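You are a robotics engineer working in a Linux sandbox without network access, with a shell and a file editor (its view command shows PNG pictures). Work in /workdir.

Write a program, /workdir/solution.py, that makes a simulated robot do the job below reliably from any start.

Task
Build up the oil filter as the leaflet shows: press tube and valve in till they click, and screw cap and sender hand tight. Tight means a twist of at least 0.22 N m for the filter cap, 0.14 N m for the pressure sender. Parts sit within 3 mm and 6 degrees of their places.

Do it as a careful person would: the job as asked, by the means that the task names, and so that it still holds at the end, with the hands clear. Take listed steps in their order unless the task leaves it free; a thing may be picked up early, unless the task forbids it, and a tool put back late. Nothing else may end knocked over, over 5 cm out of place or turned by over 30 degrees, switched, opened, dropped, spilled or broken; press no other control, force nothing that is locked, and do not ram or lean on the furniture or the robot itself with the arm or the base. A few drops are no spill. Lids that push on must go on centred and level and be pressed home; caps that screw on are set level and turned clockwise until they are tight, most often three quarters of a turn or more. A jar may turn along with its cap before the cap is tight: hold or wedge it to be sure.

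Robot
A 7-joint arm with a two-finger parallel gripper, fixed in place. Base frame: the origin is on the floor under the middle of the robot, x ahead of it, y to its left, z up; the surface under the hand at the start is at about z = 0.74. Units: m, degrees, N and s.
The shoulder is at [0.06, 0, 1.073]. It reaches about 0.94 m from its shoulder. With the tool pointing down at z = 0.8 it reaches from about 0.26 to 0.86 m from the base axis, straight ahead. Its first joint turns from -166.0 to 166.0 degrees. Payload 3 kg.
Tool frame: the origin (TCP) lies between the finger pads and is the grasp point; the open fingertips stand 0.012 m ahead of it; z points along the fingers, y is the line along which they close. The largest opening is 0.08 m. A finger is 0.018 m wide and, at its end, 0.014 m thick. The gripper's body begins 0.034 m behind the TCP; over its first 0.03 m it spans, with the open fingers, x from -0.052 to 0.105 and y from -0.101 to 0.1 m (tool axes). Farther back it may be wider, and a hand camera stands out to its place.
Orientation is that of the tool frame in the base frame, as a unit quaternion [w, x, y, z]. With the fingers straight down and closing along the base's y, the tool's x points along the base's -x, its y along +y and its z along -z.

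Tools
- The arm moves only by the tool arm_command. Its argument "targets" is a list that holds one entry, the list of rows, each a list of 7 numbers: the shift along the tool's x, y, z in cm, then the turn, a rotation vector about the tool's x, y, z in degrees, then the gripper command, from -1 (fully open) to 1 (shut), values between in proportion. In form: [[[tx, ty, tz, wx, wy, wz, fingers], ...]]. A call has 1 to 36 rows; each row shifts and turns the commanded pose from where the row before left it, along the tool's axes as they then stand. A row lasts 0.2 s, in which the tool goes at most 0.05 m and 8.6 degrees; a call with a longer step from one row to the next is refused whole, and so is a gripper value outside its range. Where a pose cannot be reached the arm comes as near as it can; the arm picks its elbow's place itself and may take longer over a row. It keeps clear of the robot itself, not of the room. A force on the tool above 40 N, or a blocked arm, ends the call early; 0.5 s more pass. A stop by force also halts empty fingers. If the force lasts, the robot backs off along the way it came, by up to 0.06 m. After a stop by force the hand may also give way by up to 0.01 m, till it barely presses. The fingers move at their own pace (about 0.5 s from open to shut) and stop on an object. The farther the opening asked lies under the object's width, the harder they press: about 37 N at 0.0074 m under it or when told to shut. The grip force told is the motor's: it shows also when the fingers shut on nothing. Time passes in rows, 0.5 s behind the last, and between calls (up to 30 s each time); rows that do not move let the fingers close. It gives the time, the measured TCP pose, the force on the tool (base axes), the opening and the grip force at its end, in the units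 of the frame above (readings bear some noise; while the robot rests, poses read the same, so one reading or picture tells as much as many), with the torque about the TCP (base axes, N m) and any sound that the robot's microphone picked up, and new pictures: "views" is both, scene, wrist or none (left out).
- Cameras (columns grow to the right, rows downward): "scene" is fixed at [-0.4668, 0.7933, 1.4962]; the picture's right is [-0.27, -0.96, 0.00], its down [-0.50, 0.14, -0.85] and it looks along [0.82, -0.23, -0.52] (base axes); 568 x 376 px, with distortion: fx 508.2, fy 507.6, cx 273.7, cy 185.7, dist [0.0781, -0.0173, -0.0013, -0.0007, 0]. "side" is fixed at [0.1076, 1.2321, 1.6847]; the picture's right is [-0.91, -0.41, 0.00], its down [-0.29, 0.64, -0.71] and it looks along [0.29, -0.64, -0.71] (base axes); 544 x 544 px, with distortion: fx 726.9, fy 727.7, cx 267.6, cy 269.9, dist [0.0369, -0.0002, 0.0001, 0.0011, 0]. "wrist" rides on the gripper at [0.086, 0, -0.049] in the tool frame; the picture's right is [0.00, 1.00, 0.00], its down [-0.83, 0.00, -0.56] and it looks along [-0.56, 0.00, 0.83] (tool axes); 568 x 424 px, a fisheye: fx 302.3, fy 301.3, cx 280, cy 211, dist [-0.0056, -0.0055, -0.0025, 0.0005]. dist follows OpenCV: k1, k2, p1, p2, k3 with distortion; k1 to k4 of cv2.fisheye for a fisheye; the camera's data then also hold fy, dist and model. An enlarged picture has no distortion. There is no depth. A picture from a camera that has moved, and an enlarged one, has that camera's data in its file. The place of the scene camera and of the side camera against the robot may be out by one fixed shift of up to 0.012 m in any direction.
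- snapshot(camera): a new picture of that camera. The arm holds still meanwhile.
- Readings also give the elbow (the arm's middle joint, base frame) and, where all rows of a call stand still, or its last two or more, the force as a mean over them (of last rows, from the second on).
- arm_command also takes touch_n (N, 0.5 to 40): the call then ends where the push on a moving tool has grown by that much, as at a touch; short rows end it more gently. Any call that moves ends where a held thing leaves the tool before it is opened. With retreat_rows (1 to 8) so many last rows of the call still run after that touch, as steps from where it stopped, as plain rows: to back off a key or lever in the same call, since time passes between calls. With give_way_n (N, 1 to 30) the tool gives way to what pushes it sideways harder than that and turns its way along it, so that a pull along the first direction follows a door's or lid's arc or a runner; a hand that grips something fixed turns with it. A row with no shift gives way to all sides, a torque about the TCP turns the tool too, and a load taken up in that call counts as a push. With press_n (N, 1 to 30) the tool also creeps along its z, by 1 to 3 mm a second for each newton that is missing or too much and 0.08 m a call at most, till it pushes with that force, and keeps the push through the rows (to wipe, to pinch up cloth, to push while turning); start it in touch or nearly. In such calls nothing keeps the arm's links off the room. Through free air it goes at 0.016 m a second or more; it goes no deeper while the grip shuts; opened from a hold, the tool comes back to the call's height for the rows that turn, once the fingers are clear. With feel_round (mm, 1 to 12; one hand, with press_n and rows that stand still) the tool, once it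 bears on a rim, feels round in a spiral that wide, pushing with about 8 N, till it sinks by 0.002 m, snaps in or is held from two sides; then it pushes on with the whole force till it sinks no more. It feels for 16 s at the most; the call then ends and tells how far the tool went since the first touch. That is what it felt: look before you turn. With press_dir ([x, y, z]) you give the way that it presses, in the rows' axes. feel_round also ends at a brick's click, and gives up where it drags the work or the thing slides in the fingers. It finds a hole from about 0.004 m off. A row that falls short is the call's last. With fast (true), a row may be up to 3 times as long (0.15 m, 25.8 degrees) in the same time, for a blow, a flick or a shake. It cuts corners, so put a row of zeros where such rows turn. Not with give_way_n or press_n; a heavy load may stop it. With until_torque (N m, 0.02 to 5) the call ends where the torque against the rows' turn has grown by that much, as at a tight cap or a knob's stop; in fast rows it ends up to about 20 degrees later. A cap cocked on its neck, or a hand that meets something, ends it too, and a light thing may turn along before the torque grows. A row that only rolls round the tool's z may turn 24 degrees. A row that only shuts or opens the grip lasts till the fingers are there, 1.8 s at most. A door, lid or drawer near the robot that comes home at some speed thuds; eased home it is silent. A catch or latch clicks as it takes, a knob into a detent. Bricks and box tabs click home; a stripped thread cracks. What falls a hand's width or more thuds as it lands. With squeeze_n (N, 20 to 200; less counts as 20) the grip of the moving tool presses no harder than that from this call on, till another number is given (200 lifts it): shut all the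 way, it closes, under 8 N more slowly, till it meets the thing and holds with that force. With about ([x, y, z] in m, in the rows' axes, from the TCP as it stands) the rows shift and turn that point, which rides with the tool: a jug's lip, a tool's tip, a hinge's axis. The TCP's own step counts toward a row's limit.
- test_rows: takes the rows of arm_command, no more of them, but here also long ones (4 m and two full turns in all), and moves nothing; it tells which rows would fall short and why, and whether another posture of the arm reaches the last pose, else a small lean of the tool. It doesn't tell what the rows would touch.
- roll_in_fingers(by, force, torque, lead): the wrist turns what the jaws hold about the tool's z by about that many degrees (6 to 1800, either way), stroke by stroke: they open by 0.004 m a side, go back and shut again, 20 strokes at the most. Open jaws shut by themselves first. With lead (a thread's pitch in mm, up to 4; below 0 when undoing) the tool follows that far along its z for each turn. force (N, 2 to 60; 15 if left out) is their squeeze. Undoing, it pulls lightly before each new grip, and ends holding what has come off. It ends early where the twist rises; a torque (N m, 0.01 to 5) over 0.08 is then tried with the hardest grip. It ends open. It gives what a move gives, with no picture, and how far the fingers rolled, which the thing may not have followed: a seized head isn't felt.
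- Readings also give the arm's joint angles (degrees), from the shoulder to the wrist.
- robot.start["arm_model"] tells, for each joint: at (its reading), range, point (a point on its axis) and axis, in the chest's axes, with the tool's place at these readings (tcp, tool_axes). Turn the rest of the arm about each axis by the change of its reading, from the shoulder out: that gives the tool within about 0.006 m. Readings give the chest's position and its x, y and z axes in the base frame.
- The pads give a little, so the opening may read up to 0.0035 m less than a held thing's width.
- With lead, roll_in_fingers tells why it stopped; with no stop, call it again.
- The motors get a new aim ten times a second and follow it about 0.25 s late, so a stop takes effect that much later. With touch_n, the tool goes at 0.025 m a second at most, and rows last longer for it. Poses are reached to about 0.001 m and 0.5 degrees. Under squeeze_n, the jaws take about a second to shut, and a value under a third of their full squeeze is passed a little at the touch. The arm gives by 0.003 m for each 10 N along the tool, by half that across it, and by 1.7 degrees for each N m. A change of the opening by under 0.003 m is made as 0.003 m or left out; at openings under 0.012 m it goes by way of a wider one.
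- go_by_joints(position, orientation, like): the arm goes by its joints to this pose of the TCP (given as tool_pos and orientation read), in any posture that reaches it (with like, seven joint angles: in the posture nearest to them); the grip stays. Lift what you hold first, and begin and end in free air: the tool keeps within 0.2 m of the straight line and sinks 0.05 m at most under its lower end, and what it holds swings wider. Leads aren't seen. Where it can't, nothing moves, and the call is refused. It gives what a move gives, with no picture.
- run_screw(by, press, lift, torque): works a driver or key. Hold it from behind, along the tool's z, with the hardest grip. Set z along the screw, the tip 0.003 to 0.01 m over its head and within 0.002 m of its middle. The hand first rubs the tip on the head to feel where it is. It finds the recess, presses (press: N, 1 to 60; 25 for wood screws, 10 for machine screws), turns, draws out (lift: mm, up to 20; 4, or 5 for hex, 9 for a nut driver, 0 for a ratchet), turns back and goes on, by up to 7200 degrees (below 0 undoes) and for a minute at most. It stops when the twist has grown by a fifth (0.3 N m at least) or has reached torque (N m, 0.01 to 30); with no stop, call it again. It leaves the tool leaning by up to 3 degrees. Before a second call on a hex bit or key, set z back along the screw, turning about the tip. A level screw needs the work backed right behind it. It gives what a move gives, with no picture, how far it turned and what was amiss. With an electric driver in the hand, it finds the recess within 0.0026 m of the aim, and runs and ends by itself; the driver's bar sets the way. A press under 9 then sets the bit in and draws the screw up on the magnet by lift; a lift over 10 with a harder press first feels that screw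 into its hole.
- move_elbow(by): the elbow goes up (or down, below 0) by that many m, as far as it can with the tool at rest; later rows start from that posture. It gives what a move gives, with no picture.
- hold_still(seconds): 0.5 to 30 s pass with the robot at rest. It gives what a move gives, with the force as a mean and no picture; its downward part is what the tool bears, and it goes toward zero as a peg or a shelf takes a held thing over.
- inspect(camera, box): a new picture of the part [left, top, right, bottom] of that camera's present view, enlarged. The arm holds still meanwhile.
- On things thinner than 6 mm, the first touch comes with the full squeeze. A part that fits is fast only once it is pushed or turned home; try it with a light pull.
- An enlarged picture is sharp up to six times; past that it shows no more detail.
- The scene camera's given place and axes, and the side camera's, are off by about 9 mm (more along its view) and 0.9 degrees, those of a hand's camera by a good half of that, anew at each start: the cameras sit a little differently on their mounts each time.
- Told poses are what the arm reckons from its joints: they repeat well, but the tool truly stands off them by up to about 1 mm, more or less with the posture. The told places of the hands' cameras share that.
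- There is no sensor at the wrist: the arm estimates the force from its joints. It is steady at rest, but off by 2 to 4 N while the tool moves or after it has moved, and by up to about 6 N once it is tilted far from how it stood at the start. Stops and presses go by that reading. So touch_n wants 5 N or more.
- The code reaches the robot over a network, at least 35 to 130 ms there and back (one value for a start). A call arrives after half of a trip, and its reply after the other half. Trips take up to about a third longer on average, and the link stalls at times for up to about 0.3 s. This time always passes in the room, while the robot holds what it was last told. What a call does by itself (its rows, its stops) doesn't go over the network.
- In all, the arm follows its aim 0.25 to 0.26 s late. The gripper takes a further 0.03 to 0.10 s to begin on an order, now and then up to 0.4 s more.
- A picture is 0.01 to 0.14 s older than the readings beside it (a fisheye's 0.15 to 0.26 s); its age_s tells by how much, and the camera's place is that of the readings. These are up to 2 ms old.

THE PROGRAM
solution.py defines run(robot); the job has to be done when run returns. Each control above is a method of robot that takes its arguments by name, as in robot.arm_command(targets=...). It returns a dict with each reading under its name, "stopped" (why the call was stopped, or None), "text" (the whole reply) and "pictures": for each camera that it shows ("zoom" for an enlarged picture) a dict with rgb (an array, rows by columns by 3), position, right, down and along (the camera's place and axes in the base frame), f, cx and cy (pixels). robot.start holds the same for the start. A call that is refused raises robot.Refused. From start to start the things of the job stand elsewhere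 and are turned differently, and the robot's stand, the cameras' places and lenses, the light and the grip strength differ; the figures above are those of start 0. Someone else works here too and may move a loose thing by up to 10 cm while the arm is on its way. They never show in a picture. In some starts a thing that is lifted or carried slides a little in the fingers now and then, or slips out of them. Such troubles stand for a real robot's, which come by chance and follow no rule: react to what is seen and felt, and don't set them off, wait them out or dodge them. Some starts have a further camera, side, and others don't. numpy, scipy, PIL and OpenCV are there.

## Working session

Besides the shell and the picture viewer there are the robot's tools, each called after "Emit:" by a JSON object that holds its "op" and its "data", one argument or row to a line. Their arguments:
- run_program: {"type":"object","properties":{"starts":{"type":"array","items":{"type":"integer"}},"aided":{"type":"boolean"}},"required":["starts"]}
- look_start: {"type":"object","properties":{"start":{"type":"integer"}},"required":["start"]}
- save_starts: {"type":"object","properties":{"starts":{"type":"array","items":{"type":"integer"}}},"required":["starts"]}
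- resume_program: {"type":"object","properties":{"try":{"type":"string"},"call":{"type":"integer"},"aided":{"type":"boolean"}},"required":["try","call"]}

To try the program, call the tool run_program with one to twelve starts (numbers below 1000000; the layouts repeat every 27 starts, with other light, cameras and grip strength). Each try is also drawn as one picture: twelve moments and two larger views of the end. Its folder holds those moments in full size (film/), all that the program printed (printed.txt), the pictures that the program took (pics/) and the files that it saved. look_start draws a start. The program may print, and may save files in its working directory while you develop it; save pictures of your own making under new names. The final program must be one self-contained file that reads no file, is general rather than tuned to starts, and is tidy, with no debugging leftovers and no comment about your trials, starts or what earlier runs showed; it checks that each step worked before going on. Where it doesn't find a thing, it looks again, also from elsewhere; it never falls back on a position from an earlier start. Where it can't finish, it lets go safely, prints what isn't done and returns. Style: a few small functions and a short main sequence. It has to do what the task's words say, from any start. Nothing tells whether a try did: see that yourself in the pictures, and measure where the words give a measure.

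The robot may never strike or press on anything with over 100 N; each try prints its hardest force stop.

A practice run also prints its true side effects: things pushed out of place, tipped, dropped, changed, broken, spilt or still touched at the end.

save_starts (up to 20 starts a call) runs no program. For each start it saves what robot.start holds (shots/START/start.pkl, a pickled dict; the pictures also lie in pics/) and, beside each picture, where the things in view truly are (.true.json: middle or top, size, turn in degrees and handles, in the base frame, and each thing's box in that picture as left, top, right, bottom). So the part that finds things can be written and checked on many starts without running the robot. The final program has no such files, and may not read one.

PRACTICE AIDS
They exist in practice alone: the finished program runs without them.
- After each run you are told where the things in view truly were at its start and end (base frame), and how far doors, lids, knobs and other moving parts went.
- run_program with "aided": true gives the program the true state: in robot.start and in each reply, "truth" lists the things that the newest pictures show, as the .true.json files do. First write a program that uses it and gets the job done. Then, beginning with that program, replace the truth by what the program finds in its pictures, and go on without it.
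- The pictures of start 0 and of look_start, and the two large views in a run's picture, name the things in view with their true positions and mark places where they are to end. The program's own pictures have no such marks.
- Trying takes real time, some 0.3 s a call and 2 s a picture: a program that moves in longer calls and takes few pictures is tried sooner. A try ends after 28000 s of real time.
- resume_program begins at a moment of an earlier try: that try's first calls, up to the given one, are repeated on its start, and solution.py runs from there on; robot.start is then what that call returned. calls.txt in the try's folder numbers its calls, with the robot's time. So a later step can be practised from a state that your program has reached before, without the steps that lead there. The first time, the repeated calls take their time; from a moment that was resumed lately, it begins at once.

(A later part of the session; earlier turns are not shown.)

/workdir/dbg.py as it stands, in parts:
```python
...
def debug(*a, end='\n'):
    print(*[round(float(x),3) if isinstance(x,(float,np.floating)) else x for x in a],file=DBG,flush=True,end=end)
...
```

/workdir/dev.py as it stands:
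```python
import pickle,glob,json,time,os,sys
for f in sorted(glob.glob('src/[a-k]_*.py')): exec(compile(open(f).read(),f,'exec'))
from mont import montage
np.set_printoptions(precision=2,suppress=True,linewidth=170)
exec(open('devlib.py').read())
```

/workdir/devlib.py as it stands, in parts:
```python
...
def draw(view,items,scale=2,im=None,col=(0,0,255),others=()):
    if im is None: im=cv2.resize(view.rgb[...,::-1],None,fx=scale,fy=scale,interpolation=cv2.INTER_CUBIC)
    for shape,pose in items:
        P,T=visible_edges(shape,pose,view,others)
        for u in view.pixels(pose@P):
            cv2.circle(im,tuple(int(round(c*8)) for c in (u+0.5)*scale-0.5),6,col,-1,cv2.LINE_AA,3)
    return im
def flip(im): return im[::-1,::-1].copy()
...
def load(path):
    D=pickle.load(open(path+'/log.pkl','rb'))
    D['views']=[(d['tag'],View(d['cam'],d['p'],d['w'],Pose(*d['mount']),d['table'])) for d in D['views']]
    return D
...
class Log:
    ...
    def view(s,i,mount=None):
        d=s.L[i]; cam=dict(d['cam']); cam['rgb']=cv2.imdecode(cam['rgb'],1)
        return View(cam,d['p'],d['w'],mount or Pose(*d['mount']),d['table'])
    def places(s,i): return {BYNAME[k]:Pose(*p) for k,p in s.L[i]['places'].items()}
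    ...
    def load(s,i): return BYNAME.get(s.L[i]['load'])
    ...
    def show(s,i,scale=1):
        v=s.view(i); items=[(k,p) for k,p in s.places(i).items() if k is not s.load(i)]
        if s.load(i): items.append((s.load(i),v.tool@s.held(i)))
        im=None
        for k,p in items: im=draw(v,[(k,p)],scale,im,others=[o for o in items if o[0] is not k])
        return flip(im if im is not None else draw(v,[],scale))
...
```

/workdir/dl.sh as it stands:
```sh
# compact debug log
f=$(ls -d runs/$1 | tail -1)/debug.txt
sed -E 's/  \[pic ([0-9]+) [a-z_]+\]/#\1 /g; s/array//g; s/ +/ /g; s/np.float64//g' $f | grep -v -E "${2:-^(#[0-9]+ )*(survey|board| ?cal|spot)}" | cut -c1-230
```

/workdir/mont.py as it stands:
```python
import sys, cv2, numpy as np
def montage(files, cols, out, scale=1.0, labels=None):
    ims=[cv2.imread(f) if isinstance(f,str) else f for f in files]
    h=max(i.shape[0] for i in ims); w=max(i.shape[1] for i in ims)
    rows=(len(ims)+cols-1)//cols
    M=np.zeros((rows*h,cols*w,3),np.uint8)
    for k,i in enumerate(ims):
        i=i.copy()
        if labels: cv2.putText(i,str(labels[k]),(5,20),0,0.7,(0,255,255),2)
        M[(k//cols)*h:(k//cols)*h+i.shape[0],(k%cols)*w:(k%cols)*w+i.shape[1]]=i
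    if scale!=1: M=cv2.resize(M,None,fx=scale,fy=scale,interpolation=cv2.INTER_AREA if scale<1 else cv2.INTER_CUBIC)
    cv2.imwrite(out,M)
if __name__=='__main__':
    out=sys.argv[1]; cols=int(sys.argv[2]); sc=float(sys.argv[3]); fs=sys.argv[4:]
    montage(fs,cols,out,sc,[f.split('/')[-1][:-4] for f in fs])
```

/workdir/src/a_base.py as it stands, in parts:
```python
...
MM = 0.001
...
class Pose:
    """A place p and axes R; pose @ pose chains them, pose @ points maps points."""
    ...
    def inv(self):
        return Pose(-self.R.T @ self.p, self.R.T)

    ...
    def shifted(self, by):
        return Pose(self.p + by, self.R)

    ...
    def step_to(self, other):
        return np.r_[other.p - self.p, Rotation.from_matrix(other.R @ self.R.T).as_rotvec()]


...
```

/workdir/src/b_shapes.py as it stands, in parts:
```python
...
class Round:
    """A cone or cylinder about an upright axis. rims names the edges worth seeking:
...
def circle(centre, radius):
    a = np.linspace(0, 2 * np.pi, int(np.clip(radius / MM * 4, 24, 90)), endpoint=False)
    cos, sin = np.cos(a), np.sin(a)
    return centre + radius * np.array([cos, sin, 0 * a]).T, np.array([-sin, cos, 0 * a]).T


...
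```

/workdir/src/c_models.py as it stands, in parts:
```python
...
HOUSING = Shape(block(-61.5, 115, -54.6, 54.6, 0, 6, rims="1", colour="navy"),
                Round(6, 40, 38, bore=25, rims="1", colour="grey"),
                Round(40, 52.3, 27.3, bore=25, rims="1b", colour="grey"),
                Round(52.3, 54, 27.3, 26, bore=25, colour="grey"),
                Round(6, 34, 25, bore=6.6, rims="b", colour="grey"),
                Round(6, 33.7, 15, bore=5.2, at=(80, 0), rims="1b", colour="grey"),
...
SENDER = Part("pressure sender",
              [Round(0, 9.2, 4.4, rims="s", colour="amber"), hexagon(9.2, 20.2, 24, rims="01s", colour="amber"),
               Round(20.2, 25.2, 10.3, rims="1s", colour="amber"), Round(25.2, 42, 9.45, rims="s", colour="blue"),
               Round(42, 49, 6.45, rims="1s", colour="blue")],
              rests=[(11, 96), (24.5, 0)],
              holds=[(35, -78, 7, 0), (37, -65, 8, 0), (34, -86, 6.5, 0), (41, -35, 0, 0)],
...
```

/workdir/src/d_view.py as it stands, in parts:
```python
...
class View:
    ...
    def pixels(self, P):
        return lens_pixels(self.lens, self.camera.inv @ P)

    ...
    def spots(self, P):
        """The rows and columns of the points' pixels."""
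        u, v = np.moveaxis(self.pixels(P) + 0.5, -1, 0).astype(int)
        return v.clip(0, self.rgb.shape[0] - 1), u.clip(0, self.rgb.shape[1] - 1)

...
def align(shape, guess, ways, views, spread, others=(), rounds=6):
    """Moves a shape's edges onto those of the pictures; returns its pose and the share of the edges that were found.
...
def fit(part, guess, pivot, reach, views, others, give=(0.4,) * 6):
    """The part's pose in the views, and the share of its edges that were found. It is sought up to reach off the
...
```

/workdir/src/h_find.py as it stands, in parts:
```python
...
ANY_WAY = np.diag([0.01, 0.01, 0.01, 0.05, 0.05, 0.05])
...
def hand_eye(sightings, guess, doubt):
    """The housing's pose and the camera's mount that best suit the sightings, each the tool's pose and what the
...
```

View /workdir/v/a.png

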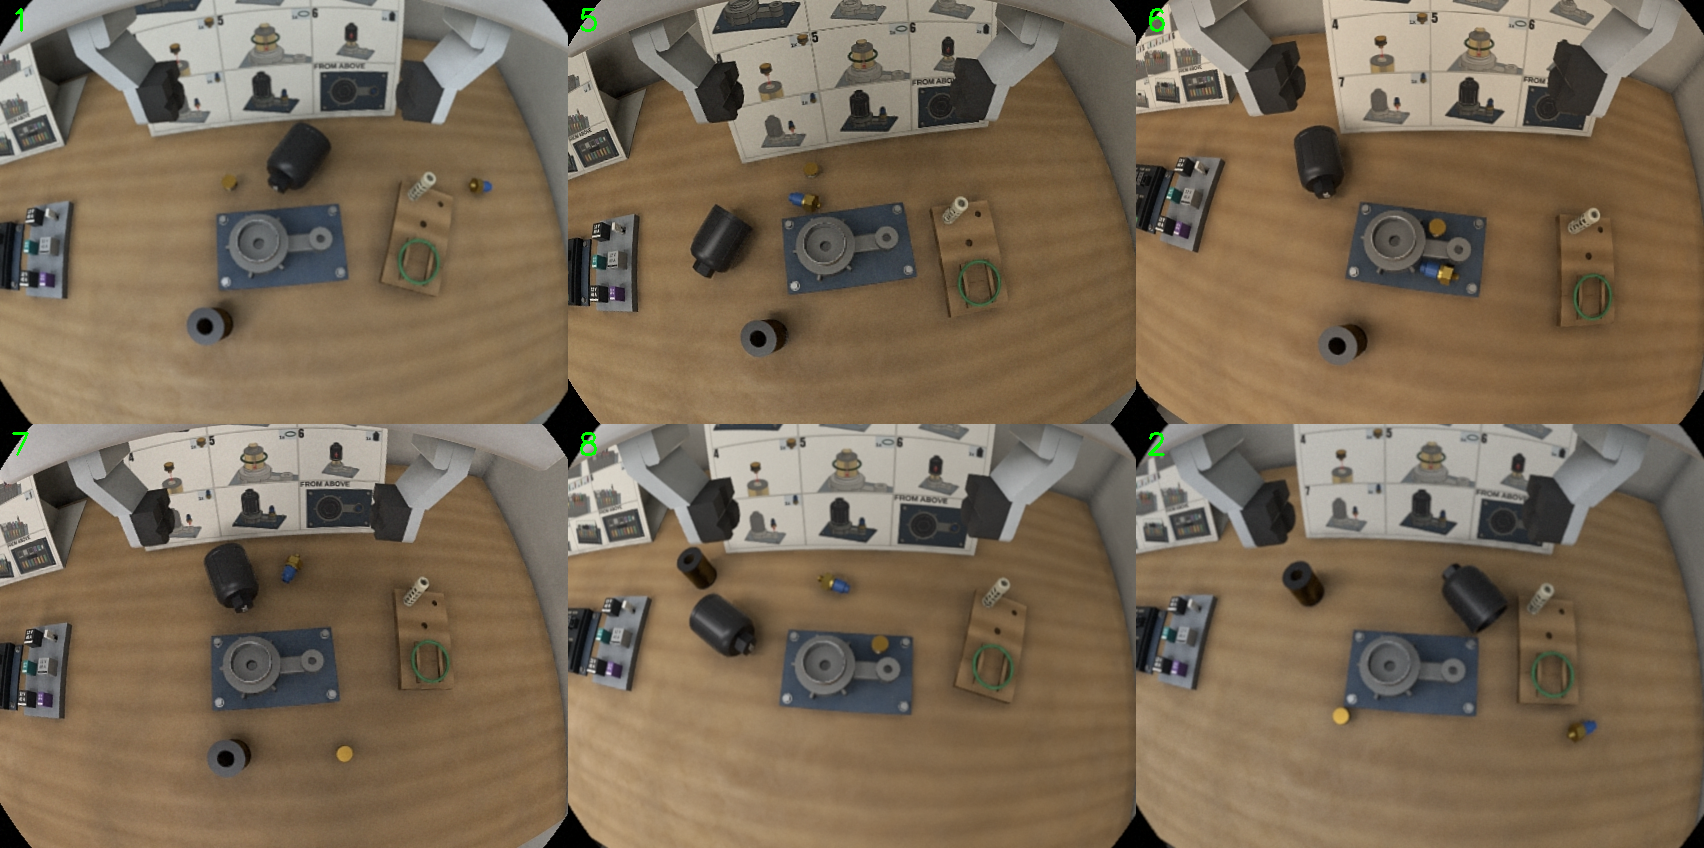

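```bash
cd /workdir && sh dl.sh 037_start7 | sed -n 4,22p | cut -c1-200; grep -n -B6 -A3 -E "^ *[0-9]+.*168\.[0-9]" runs/037_start7/calls.txt | cut -c1-220 | head -30; echo; sh dl.sh 037_start8 | grep -E "=====|TROUBLE|aside|drag|STOP|plan|measure" | cut -c1-170 | head -30
```

```text
housing [511.6 492.63 741.89] -44.827 [10.22 -6.71 -7.15 -2.17 -6.7 5.14]
===== centre tube None False t 69.311
#10 #11 measure filter cap (0.45, 0.84, 90) (0.38, 0.46, 90) (0.3, 0.27, 0) [586.36 597.85 775.99] ERR [-0.6 0.9 3. ] tilt 89.8/90
aside filter cap 180 0.94
#12 hover 0.812 [ 0.05 -0.46 0. ] ERR [-0.6 0.4 3. ] tilt 89.8/90
grip 0.067 [ 0.07 -0.25 0.22] [0.5 0.7 1. ]
#16 #17 measure pressure sender (0.78, 0.82, 96) (0.53, 0.32, 97) [668.17 556.21 753.53] ERR [-0.8 1.2 2.5] tilt 95.9/96
aside pressure sender 180 0.763
#18 hover 0.929 [ 0.89 -0.02 0. ] ERR [0.1 1.2 2.5] tilt 95.9/96
grip 0.021 [-0.1 -0.03 -0.23] [-0.3 0.5 2.4]
 STOP stopped in row 1: the force on the tool passed its limit at 40 N (the readings are from after the stop); the c t 168.2 [ 0.1 0.1 -0.2]
#22 #23 measure centre tube (0.71, 0.83, 0) (0.36, 0.4, 90) [744.18 381.94 784.53] ERR [-0.8 1.9 1.5] tilt 0.1/0
plan 1.0 (27.17091127972845, 0.0, 43.91787522924021, 0.0)
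#24 hover 0.947 [ 0.15 -1.29 0. ] ERR [-0.7 0.7 1.5] tilt 0.1/0
grip 0.018 [-0.53 0.34 0.27] [ 0.1 -0.5 0.3]
#25 load 0.908 tool mm [-0.42 0.41 0.37] deg [-0.18 -0.77] housing 0.85 [-0.17 -0.15] ERR [-1.2 1. 1.6] tilt 1.0/0
#26 load 0.951 tool mm [-0.15 0. 0.08] deg [0.01 0.09] housing 0.699 [ 0.02 -0.78] ERR [0.1 0.2 1. ] tilt 0.1/1
lowered 26.484 [1.1 0. 2.9] False
 press 12 [ 0.2 -0.8 10.8] [512.1 492.6 823. ] False
62-62 155.8 s arm_command
63-63 157.5 s arm_command
64-64 159.1 s arm_command
65-65 161.5 s go_by_joints
66-66 163.7 s go_by_joints
67-67 167.3 s arm_command
68:68 168.2 s arm_command
69-69 169.8 s arm_command
70-70 171.3 s arm_command
71-71 174.2 s go_by_joints

===== centre tube None False t 75.386
#10 #11 measure pressure sender (0.79, 0.75, 96) (0.54, 0.31, 96) [496.37 620.4 752.32] ERR [0.4 1.4 1.3] tilt 96.2/96
aside pressure sender 180 0.0
aside pressure sender 120 0.0
aside pressure sender -120 0.0
drag pressure sender 1.0 [-0.04 0.02 -0. ]
#15 #16 measure pressure sender (0.79, 0.96, 96) (0.54, 0.37, 96) [461.96 635.22 752.94] ERR [-0. 0.2 1.9] tilt 96.3/96
aside pressure sender 180 0.073
aside pressure sender 120 0.073
aside pressure sender -120 0.073
drag pressure sender 1.0 [ 0.04 -0.04 -0. ]
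 STOP stopped in row 12: the force on the tool passed its limit at 40 N (the readings are from after the stop); the t 163.2 [-0.2 1.9 1.2]
#20 #21 measure pressure sender (0.79, 0.68, 96) (0.53, 0.33, 97) [490.06 606.5 755.19] ERR [0.1 1.5 4.2] tilt 96.3/96
aside pressure sender 180 0.0
aside pressure sender 120 0.0
aside pressure sender -120 0.0
drag pressure sender 1.0 [ 0.02 -0.02 -0. ]
#25 #26 measure centre tube (0.71, 0.94, 0) (0.35, 0.29, 90) (0.37, 0.27, 90) [649.95 443.79 784.22] ERR [-0.1 0.8 1.2] tilt 0.3/0
plan 1.0 (34.339284403959105, 0.0, 52.352557605240435, 0.0)
===== filter element None False t 940.073
#35 #36 measure filter element (0.82, 0.98, 0) (0.44, 0.18, 90) (0.44, 0.18, 90) [346.1 788.48 772.16] ERR [0.1 0.5 1.2] tilt 0.5/0
plan 0.816 (36.30281536758053, 19.999999999999993, 62.35255760524045, 19.999999999999993)
===== bypass valve None False t 1178.282
#45 #46 measure bypass valve (0.83, 0.8, 1) (0.44, 0.42, 90) (0.44, 0.37, 89) [479.99 503.73 759.12] ERR [-0. 0.7 2.1] tilt 0.7/0
plan 0.506 (26.389040267738878, 19.999999999999993, 52.352557605240435, 19.999999999999993)
===== sealing ring None False t 1411.742
#55 #56 measure sealing ring (0.94, 0.83, 1) [575.49 373.92 770.06] ERR [-0.5 0.9 4.1] tilt 0.8/0
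plan 0.43 (-46.98592921962123, 0.0, 62.35255760524045, 0.0)
===== filter cap None False t 1576.345
#66 #67 measure filter cap (0.54, 0.89, 90) (0.49, 0.4, 89) (0.41, 0.28, 1) [332.59 658.17 775.16] ERR [-0.4 0.2 2.2] tilt 90.3/90
```

```bash
cd /workdir && sh dl.sh 037_start6 | grep -E "=====|TROUBLE|aside|drag|STOP|plan|measure" | cut -c1-170 | head -30; sh dl.sh 037_start7 | grep -A14 "===== pressure sender" | head -22 | cut -c1-220
```

```text
===== centre tube None False t 74.732
#10 #11 measure pressure sender (0.84, 0.78, 96) (0.45, 0.39, 96) [428.52 534.2 759.45] ERR [-0.5 0.2 2.5] tilt 96.2/96
aside pressure sender 180 0.0
aside pressure sender 120 0.0
aside pressure sender -120 0.0
drag pressure sender 1.0 [-0.04 -0.08 -0. ]
#15 #16 measure pressure sender (0.87, 0.93, 96) (0.48, 0.33, 96) [382.24 488.49 753.02] ERR [-0.8 -0.5 2. ] tilt 96.0/96
aside pressure sender 180 0.601
#21 #22 measure bypass valve (0.81, 0.91, 0) (0.48, 0.47, 90) (0.46, 0.44, 90) [460.76 581.79 757.3 ] ERR [-0.2 0.8 0.3] tilt 0.2/0
aside bypass valve 180 0.0
aside bypass valve 120 0.0
aside bypass valve -120 0.0
drag bypass valve 0.763 [ 0.08 0.02 -0. ]
#26 #27 measure bypass valve (0.4, 0.61, 89) (0.39, 0.57, 1) (0.38, 0.49, 90) [509.2 588.91 751.27] ERR [ 4.2 -1.1 1.3] tilt 89.3/50
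#28 #29 measure bypass valve (0.28, 0.69, 90) (0.28, 0.6, 90) [623.19 463.06 753.5 ] ERR [ 118.2 -126.9 3.5] tilt 90.1/50
TROUBLE the bypass valve was not found None
===== centre tube None False t 884.538
#35 #36 measure bypass valve (0.38, 0.51, 0) (0.4, 0.48, 90) (0.38, 0.46, 90) [508.12 585.05 751.55] ERR [ 3.1 -4.9 1.6] tilt 0.4/50
TROUBLE the bypass valve was not found None
===== centre tube None False t 1037.708
#42 #43 measure centre tube (0.69, 0.92, 0) (0.35, 0.39, 91) (0.35, 0.33, 90) [616. 463.23 783.97] ERR [0. 0.2 1. ] tilt 0.3/0
plan 1.0 (36.93384324042905, 0.0, 55.79167652338329, 0.0)
===== filter element None False t 1215.56
#52 #53 measure filter element (0.76, 0.89, 0) [277.95 530.09 773.7 ] ERR [-2.1 0.1 2.7] tilt 0.5/0
plan 0.966 (62.35417187575197, 0.0, 55.79167652338329, 0.0)
===== bypass valve None False t 1392.576
#62 #63 measure bypass valve (0.39, 0.53, 0) (0.37, 0.52, 90) (0.38, 0.48, 90) [509.81 589.9 749.81] ERR [ 4.8 -0.1 -0.2] tilt 0.4/50
TROUBLE the bypass valve was not found None
===== bypass valve None False t 1477.058
#72 #73 measure pressure sender (0.82, 0.94, 97) (0.52, 0.39, 96) [385.27 417.13 752.84] ERR [0.3 0.1 1.8] tilt 96.5/96
===== pressure sender None False t 2133.928
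#91 #92 measure pressure sender (0.84, 0.87, 96) (0.53, 0.43, 94) [354.38 288.15 754.03] ERR [-0.6 0.1 3. ] tilt 95.8/96
plan 0.443 (37.10124309011025, 17.78419997011905, -82.49167724907068, 78.0)
#93 hover 0.994 [-1.08 -1.28 0. ] ERR [-1.7 -1.1 3. ] tilt 95.8/96
grip 0.018 [ 0.09 0.06 -0.14] [-0.3 -0.4 1.8]
#94 load 0.676 tool mm [-0.12 -0.12 0.21] deg [6.77 0.45] housing 0.37 [-0.4 -2.07] ERR [-1.1 4.4 1.8] tilt 0.5/37
#95 load 0.634 tool mm [0.17 0.27 0.11] deg [39.85 0.08] housing 0.4 [-2.18 -0.27] ERR [-1. 4.3 1.2] tilt 0.5/38
lowered 30.805 [ 1.5 -3.7 3.3] False
released [ 1.6 -3.8 2.1] [-0.6 0.4 0.1]
#96 #97 seat pressure sender 0.233 -0.018 [1.86 1.68 6.57] 1.732 ERR [-42.8 -43.1 44. ] tilt 1.7/82
===== pressure sender None False t 2254.436
#101 #102 measure pressure sender (0.71, 0.69, 94) (0.46, 0.31, 96) [613.42 484.19 754.11] ERR [0.4 3.2 0.1] tilt 94.1/82
aside pressure sender 180 0.0
aside pressure sender 120 0.0
aside pressure sender -120 0.0
#106 #107 measure pressure sender (0.73, 0.65, 94) (0.46, 0.42, 96) [613.41 484.04 753.78] ERR [ 0.4 3. -0.2] tilt 93.9/82
aside pressure sender 180 0.0
aside pressure sender 120 0.0
aside pressure sender -120 0.0
#111 #112 measure pressure sender (0.71, 0.64, 95) (0.47, 0.39, 96) [612.92 484.65 754.72] ERR [-0.1 3.7 0.7] tilt 94.6/82
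plan 0.0 None
TROUBLE the hand cannot get at it None
```

```bash
cd /workdir && cat > z3.py <<'E'
exec(open('dev.py').read())
L=Log('037_start7')
ims=[cv2.resize(L.show(i),(420,420)) for i in (93,94,95,101,102)]
L=Log('037_start2'); ii=[k for k,d in enumerate(L.L) if d['by']=='height_over_seat']; print(ii)
print(open('runs/037_start2/debug.txt').read().split('===== sealing ring')[1][-900:])
ims+=[cv2.resize(flip(draw(L.view(i),[],1)),(420,420)) for i in ii[6:8]]
L=Log('037_start6'); ims+=[cv2.resize(flip(draw(L.view(i),[],1)),(420,420)) for i in (26,)]
montage(ims,4,'v/a.png')
E
python z3.py
```

```text
[15, 16, 25, 26, 33, 34, 43, 44, 54, 55, 56, 57, 58, 59, 60, 61, 62, 63, 64, 65, 66, 67, 68, 69]
vey pressure sender (1.51, 96, array([487., 288., 751.])) (1.44, 95, array([487., 287., 750.]))
board [0.89, 0.87, 0.58, 0.56, 0.55, 0.54] 44.14
  [pic 48 close_views]  [pic 49 close_views]measure sealing ring (0.99, 0.93, 1) [598.37 411.95 767.42] ERR [0.4 1.9 1.4] tilt 0.5/0
plan 0.446 (-45.45455080275468, 0.0, 51.869970567240685, 0.0)
  [pic 50 pick]hover 0.972 [ 0.53 -2.76  0.  ] ERR [ 0.9 -0.8  1.4] tilt 0.5/0
grip 0.004 [-0.29  0.37 -0.22] [ 0.6 -0.7  0.3]
  [pic 51 see_load]load 0.85 tool mm [0.82 0.66 0.25] deg [ 0.1  -0.06] housing 0.853 [0.24 0.42] ERR [-0.4 -0.4  0.8] tilt 0.3/1
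  [pic 52 see_load]load 0.769 tool mm [ 0.12  0.05 -0.16] deg [-0.03  0.49] housing 0.815 [-0.17  0.08] ERR [-0.3 -0.7  1.3] tilt 0.5/1
  [pic 53 drop_ring]clings -0.001
  [pic 54 close_views]  [pic 55 close_views]seat sealing ring 0.727 0.568 [-0.14  1.78  7.76] 3.117 ERR [-0.7  2.1  2.7] tilt 3.1/11
```

View /workdir/v/a.png

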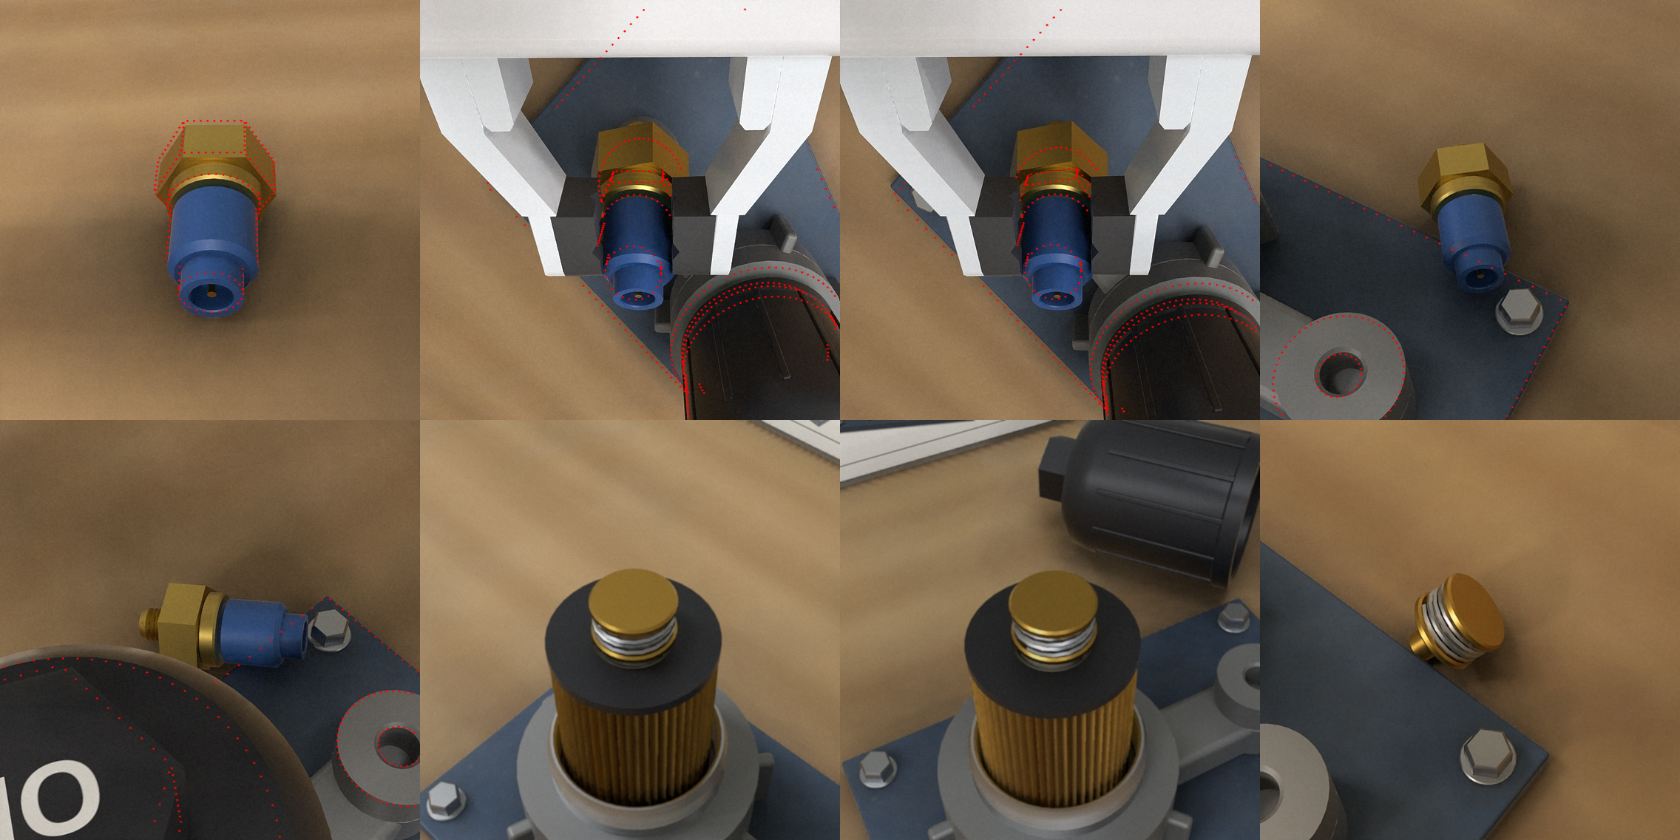

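```bash
cd /workdir && python - <<'E'
import re
p='src/c_models.py'; s=open(p).read()
s=s.replace('''                Round(40, 52.3, 27.3, bore=25, rims="1b", colour="grey"),
                Round(52.3, 54, 27.3, 26, bore=25, colour="grey"),
''','''                Round(40, 52.3, 27.3, bore=25, rims="1", colour="grey"),
                Round(52.3, 54, 27.3, 26.2, bore=25, rims="b", colour="grey"),
''')
s=s.replace('''Round(25.2, 42, 9.45, rims="s", colour="blue"),
               Round(42, 49, 6.45, rims="1s", colour="blue")],''','''Round(25.2, 40.5, 9.45, rims="1s", colour="blue"),
               Round(40.5, 42, 9.45, 8, colour="blue"), Round(42, 49, 6.45, bore=4.7, rims="1sb", colour="blue")],''')
open(p,'w').write(s)
E
cat > z4.py <<'E'
exec(open('dev.py').read())
# strength of circles (r,z) about the housing's axis in the calibration pictures, and of the sender's
def ring_map(items,rs,zs,shape):
    M=np.zeros((len(rs),len(zs)))
    for v,pose in items:
        R=cv2.GaussianBlur(v.ridges,(0,0),0.5)
        for i,r in enumerate(rs):
            for j,z in enumerate(zs):
                P,T=circle(z*MM*Z,r*MM)
                du,dv=(v.pixels(pose@(P+1e-4*T))-v.pixels(pose@P)).T
                d=np.rint(np.degrees(np.arctan2(dv,du))/22.5).astype(int)%8
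                M[i,j]+=R[(*v.spots(pose@P),d)].mean()/len(items)
    return M
items=[];S=[]
for s in (0,3,4,9,10,11):
    L=Log(f'037_start{s}'); k=[i for i,d in enumerate(L.L) if d['tag']=='overview'][0]
    H=L.places(k)[HOUSING]; M=Pose(*L.L[k]['mount'])
    items+=[(L.view(i,M),H) for i in range(k-5,k-1)]
    for i,d in enumerate(L.L):
        if d['tag']=='pick' and L.L[i+1]['load']=='pressure sender':
            V=[L.view(j) for j in (i-2,i-1)]; p=L.places(i)[SENDER]
            p,sc=fit(SENDER,p,Pose(p@SENDER.middle),(2,2,2,0,0,0),V,[]); print(s,sc); S+=[(v,p) for v in V]
rs=np.arange(23,29.1,.5); zs=np.arange(48,56.1,.5)
print('   ',zs); 
for r,row in zip(rs,ring_map(items,rs,zs,HOUSING)): print(r,(row*100).round().astype(int))
rs=np.arange(3.5,10.6,.5); zs=np.arange(38,51,1.)
print('   ',zs)
for r,row in zip(rs,ring_map(S,rs,zs,SENDER)): print(r,(row*100).round().astype(int))
E
time python z4.py
```

```text
0 0.8958837772397095
3 0.868995633187773
4 0.875
9 0.8771929824561403
9 0.8687089715536105
10 0.7789934354485777
11 0.862144420131291
    [48.  48.5 49.  49.5 50.  50.5 51.  51.5 52.  52.5 53.  53.5 54.  54.5 55.  55.5 56. ]
23.0 [ 9  9  9 10 10  8  7  6  5  5  5  8 15 18 15 13 12]
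23.5 [10 10 10 10 11 11  9  8  8  9 11 18 21 16 13 12 13]
24.0 [10 10 10 11 11 12 13 14 14 18 26 25 17 12 12 13 17]
24.5 [10 11 11 12 13 15 18 23 28 35 32 22 16 14 16 20 18]
25.0 [12 12 13 14 16 19 24 29 35 33 27 25 23 21 23 21 16]
25.5 [15 15 15 17 19 22 26 28 27 23 20 21 27 32 28 20 14]
26.0 [15 18 18 19 21 22 22 21 19 19 24 30 31 28 24 18 14]
26.5 [13 15 20 20 21 22 20 18 18 21 26 28 26 19 16 17 16]
27.0 [16 16 17 21 21 22 22 20 21 22 19 15 12 13 12 12 13]
27.5 [16 17 17 17 20 21 20 22 21 18 16 12  8  8 11 11 11]
28.0 [16 16 18 17 17 18 18 16 16 14 12 10  9  7  8 10 10]
28.5 [16 16 16 18 16 14 14 13 11 11  9  8  9  9  8  7  8]
29.0 [15 16 16 15 15 13 11 12 11  8  8  8  8  8  8  7  7]
    [38. 39. 40. 41. 42. 43. 44. 45. 46. 47. 48. 49. 50.]
3.5 [ 4  2  8  4 11  4  2  2  3  8  6 18 16]
4.0 [ 4  2 11  3 12  4  3  2  3  8  4 27 16]
4.5 [ 4  3 10  2 11  6  3  2  4  7  4 28 15]
5.0 [ 3  3  9  2  8  9  3  3  5  7  6 21 13]
5.5 [ 3  4  8  1  7 10  3  1  4  6  5 19 11]
6.0 [ 3  4  7  1  5 10  3  1  5  6  6 20  8]
6.5 [ 3  5  6  3  3 11  5  5  9  8  9 24  9]
7.0 [ 3  6  5  4  1 11  4  1  5  3  7 18 10]
7.5 [ 3  6  4  5  1 14  4  2  4  3  9 15 11]
8.0 [ 3  5  3  5  1 14  5  3  5  3 10 10 11]
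8.5 [ 3  5  3  6  3 10  7  4  5  4  9  7 11]
9.0 [ 5  5  4  7  7  5  8  5  5  4  7  5 10]
9.5 [ 9  9  7  9  8  4 10  5  5  4  8  6  9]
10.0 [ 4  4  3  4  6  3 10  5  4  4  9  6  7]
10.5 [ 4  3  2  3  6  2  8  6  3  5 10  5  6]
real	0m11.067s
user	0m7.475s
sys	0m0.862s
```

```bash
cd /workdir && python - <<'E'
p='src/c_models.py'; s=open(p).read()
s=s.replace('''Round(25.2, 40.5, 9.45, rims="1s", colour="blue"),
               Round(40.5, 42, 9.45, 8, colour="blue"), Round(42, 49, 6.45, bore=4.7, rims="1sb", colour="blue")],''','''Round(25.2, 41.6, 9.45, rims="s", colour="blue"),
               Round(41.6, 43, 9.45, 8, rims="1", colour="blue"), Round(43, 49, 6.45, bore=4.3, rims="1sb", colour="blue")],''')
open(p,'w').write(s)
E
cat > z5.py <<'E'
exec(open('dev.py').read())
def recal(L):
    k=[i for i,d in enumerate(L.L) if d['tag']=='overview'][0]
    H=L.places(k)[HOUSING]; M=Pose(*L.L[k]['mount']); S=[]; sc=[]
    for i in range(k-5,k):
        v=L.view(i,M); p,s=align(HOUSING,H,ANY_WAY,[v],2*MM,rounds=6); S.append((v.tool,v.camera.inv@p)); sc.append(s)
    free=hand_eye(S,H,0.1)[0]
    H2,M2=hand_eye(S,H.shifted(-1.9*MM*Z),0.1*MM)
    res=np.array([H2.step_to(t@M2@s)[:3] for t,s in S])*1e3
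    return H2,M2,free,np.array(sc),res
if __name__=='__main__':
  for s in range(12):
    L=Log(f'037_start{s}'); H2,M2,free,sc,res=recal(L)
    E=[]
    for i,d in enumerate(L.L):
        if d['tag']=='pick' and L.L[i+1]['load'] and L.L[i-1]['tag']=='close_views':
            part=L.load(i+1); V=[L.view(j,M2) for j in (i-2,i-1)]; p=L.places(i)[part]
            p,e=fit(part,p,Pose(p@part.middle),(3,3,4,0,0,0),V,[],(1,1,1,.4,.4,.4)); t=L.L[i-1]['truth'].get(part.name)
            if t: E.append((p@part.middle-t['centre'])*1e3)
    E=np.array(E)
    print(s,'z %.1f free %.1f'%(H2.p[2]*1e3,free.p[2]*1e3),sc.mean().round(2),'res %.2f'%np.sqrt((res**2).mean()),'err',E.mean(0),E.std(0))
E
time python z5.py
```

```text
0 z 740.0 free 738.7 0.86 res 0.51 err [-0.15 -0.25  0.09] [0.37 0.42 0.89]
1 z 739.8 free 738.9 0.88 res 0.45 err [ 0.35 -0.28 -0.08] [0.14 0.22 0.35]
2 z 740.0 free 739.3 0.87 res 0.33 err [-0.24  0.94  0.67] [0.68 0.61 0.91]
3 z 740.1 free 738.9 0.89 res 0.37 err [0.52 0.48 0.08] [0.53 0.41 1.07]
4 z 740.2 free 739.3 0.88 res 0.41 err [ 0.73  0.3  -0.07] [0.7  0.47 1.19]
5 z 740.5 free 742.1 0.85 res 0.63 err [ 0.1  -0.11  0.52] [0.55 0.45 0.65]
6 z 739.9 free 741.2 0.86 res 0.59 err [-1.11  0.22  0.23] [1.05 0.1  0.81]
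7 z 740.0 free 737.7 0.88 res 0.40 err [-0.39  0.82  0.36] [0.46 0.76 0.57]
8 z 740.2 free 742.7 0.86 res 0.46 err [-0.17  0.68  0.51] [0.29 0.29 1.01]
9 z 740.1 free 738.3 0.86 res 0.47 err [ 0.57 -0.36  0.79] [0.45 0.29 0.65]
10 z 740.3 free 738.0 0.87 res 0.58 err [-0.39  0.3   0.82] [0.88 0.53 0.87]
11 z 739.9 free 739.4 0.87 res 0.64 err [-0.09 -0.72 -0.59] [0.42 0.5  0.73]
real	0m40.004s
user	0m29.625s
sys	0m0.521s
```

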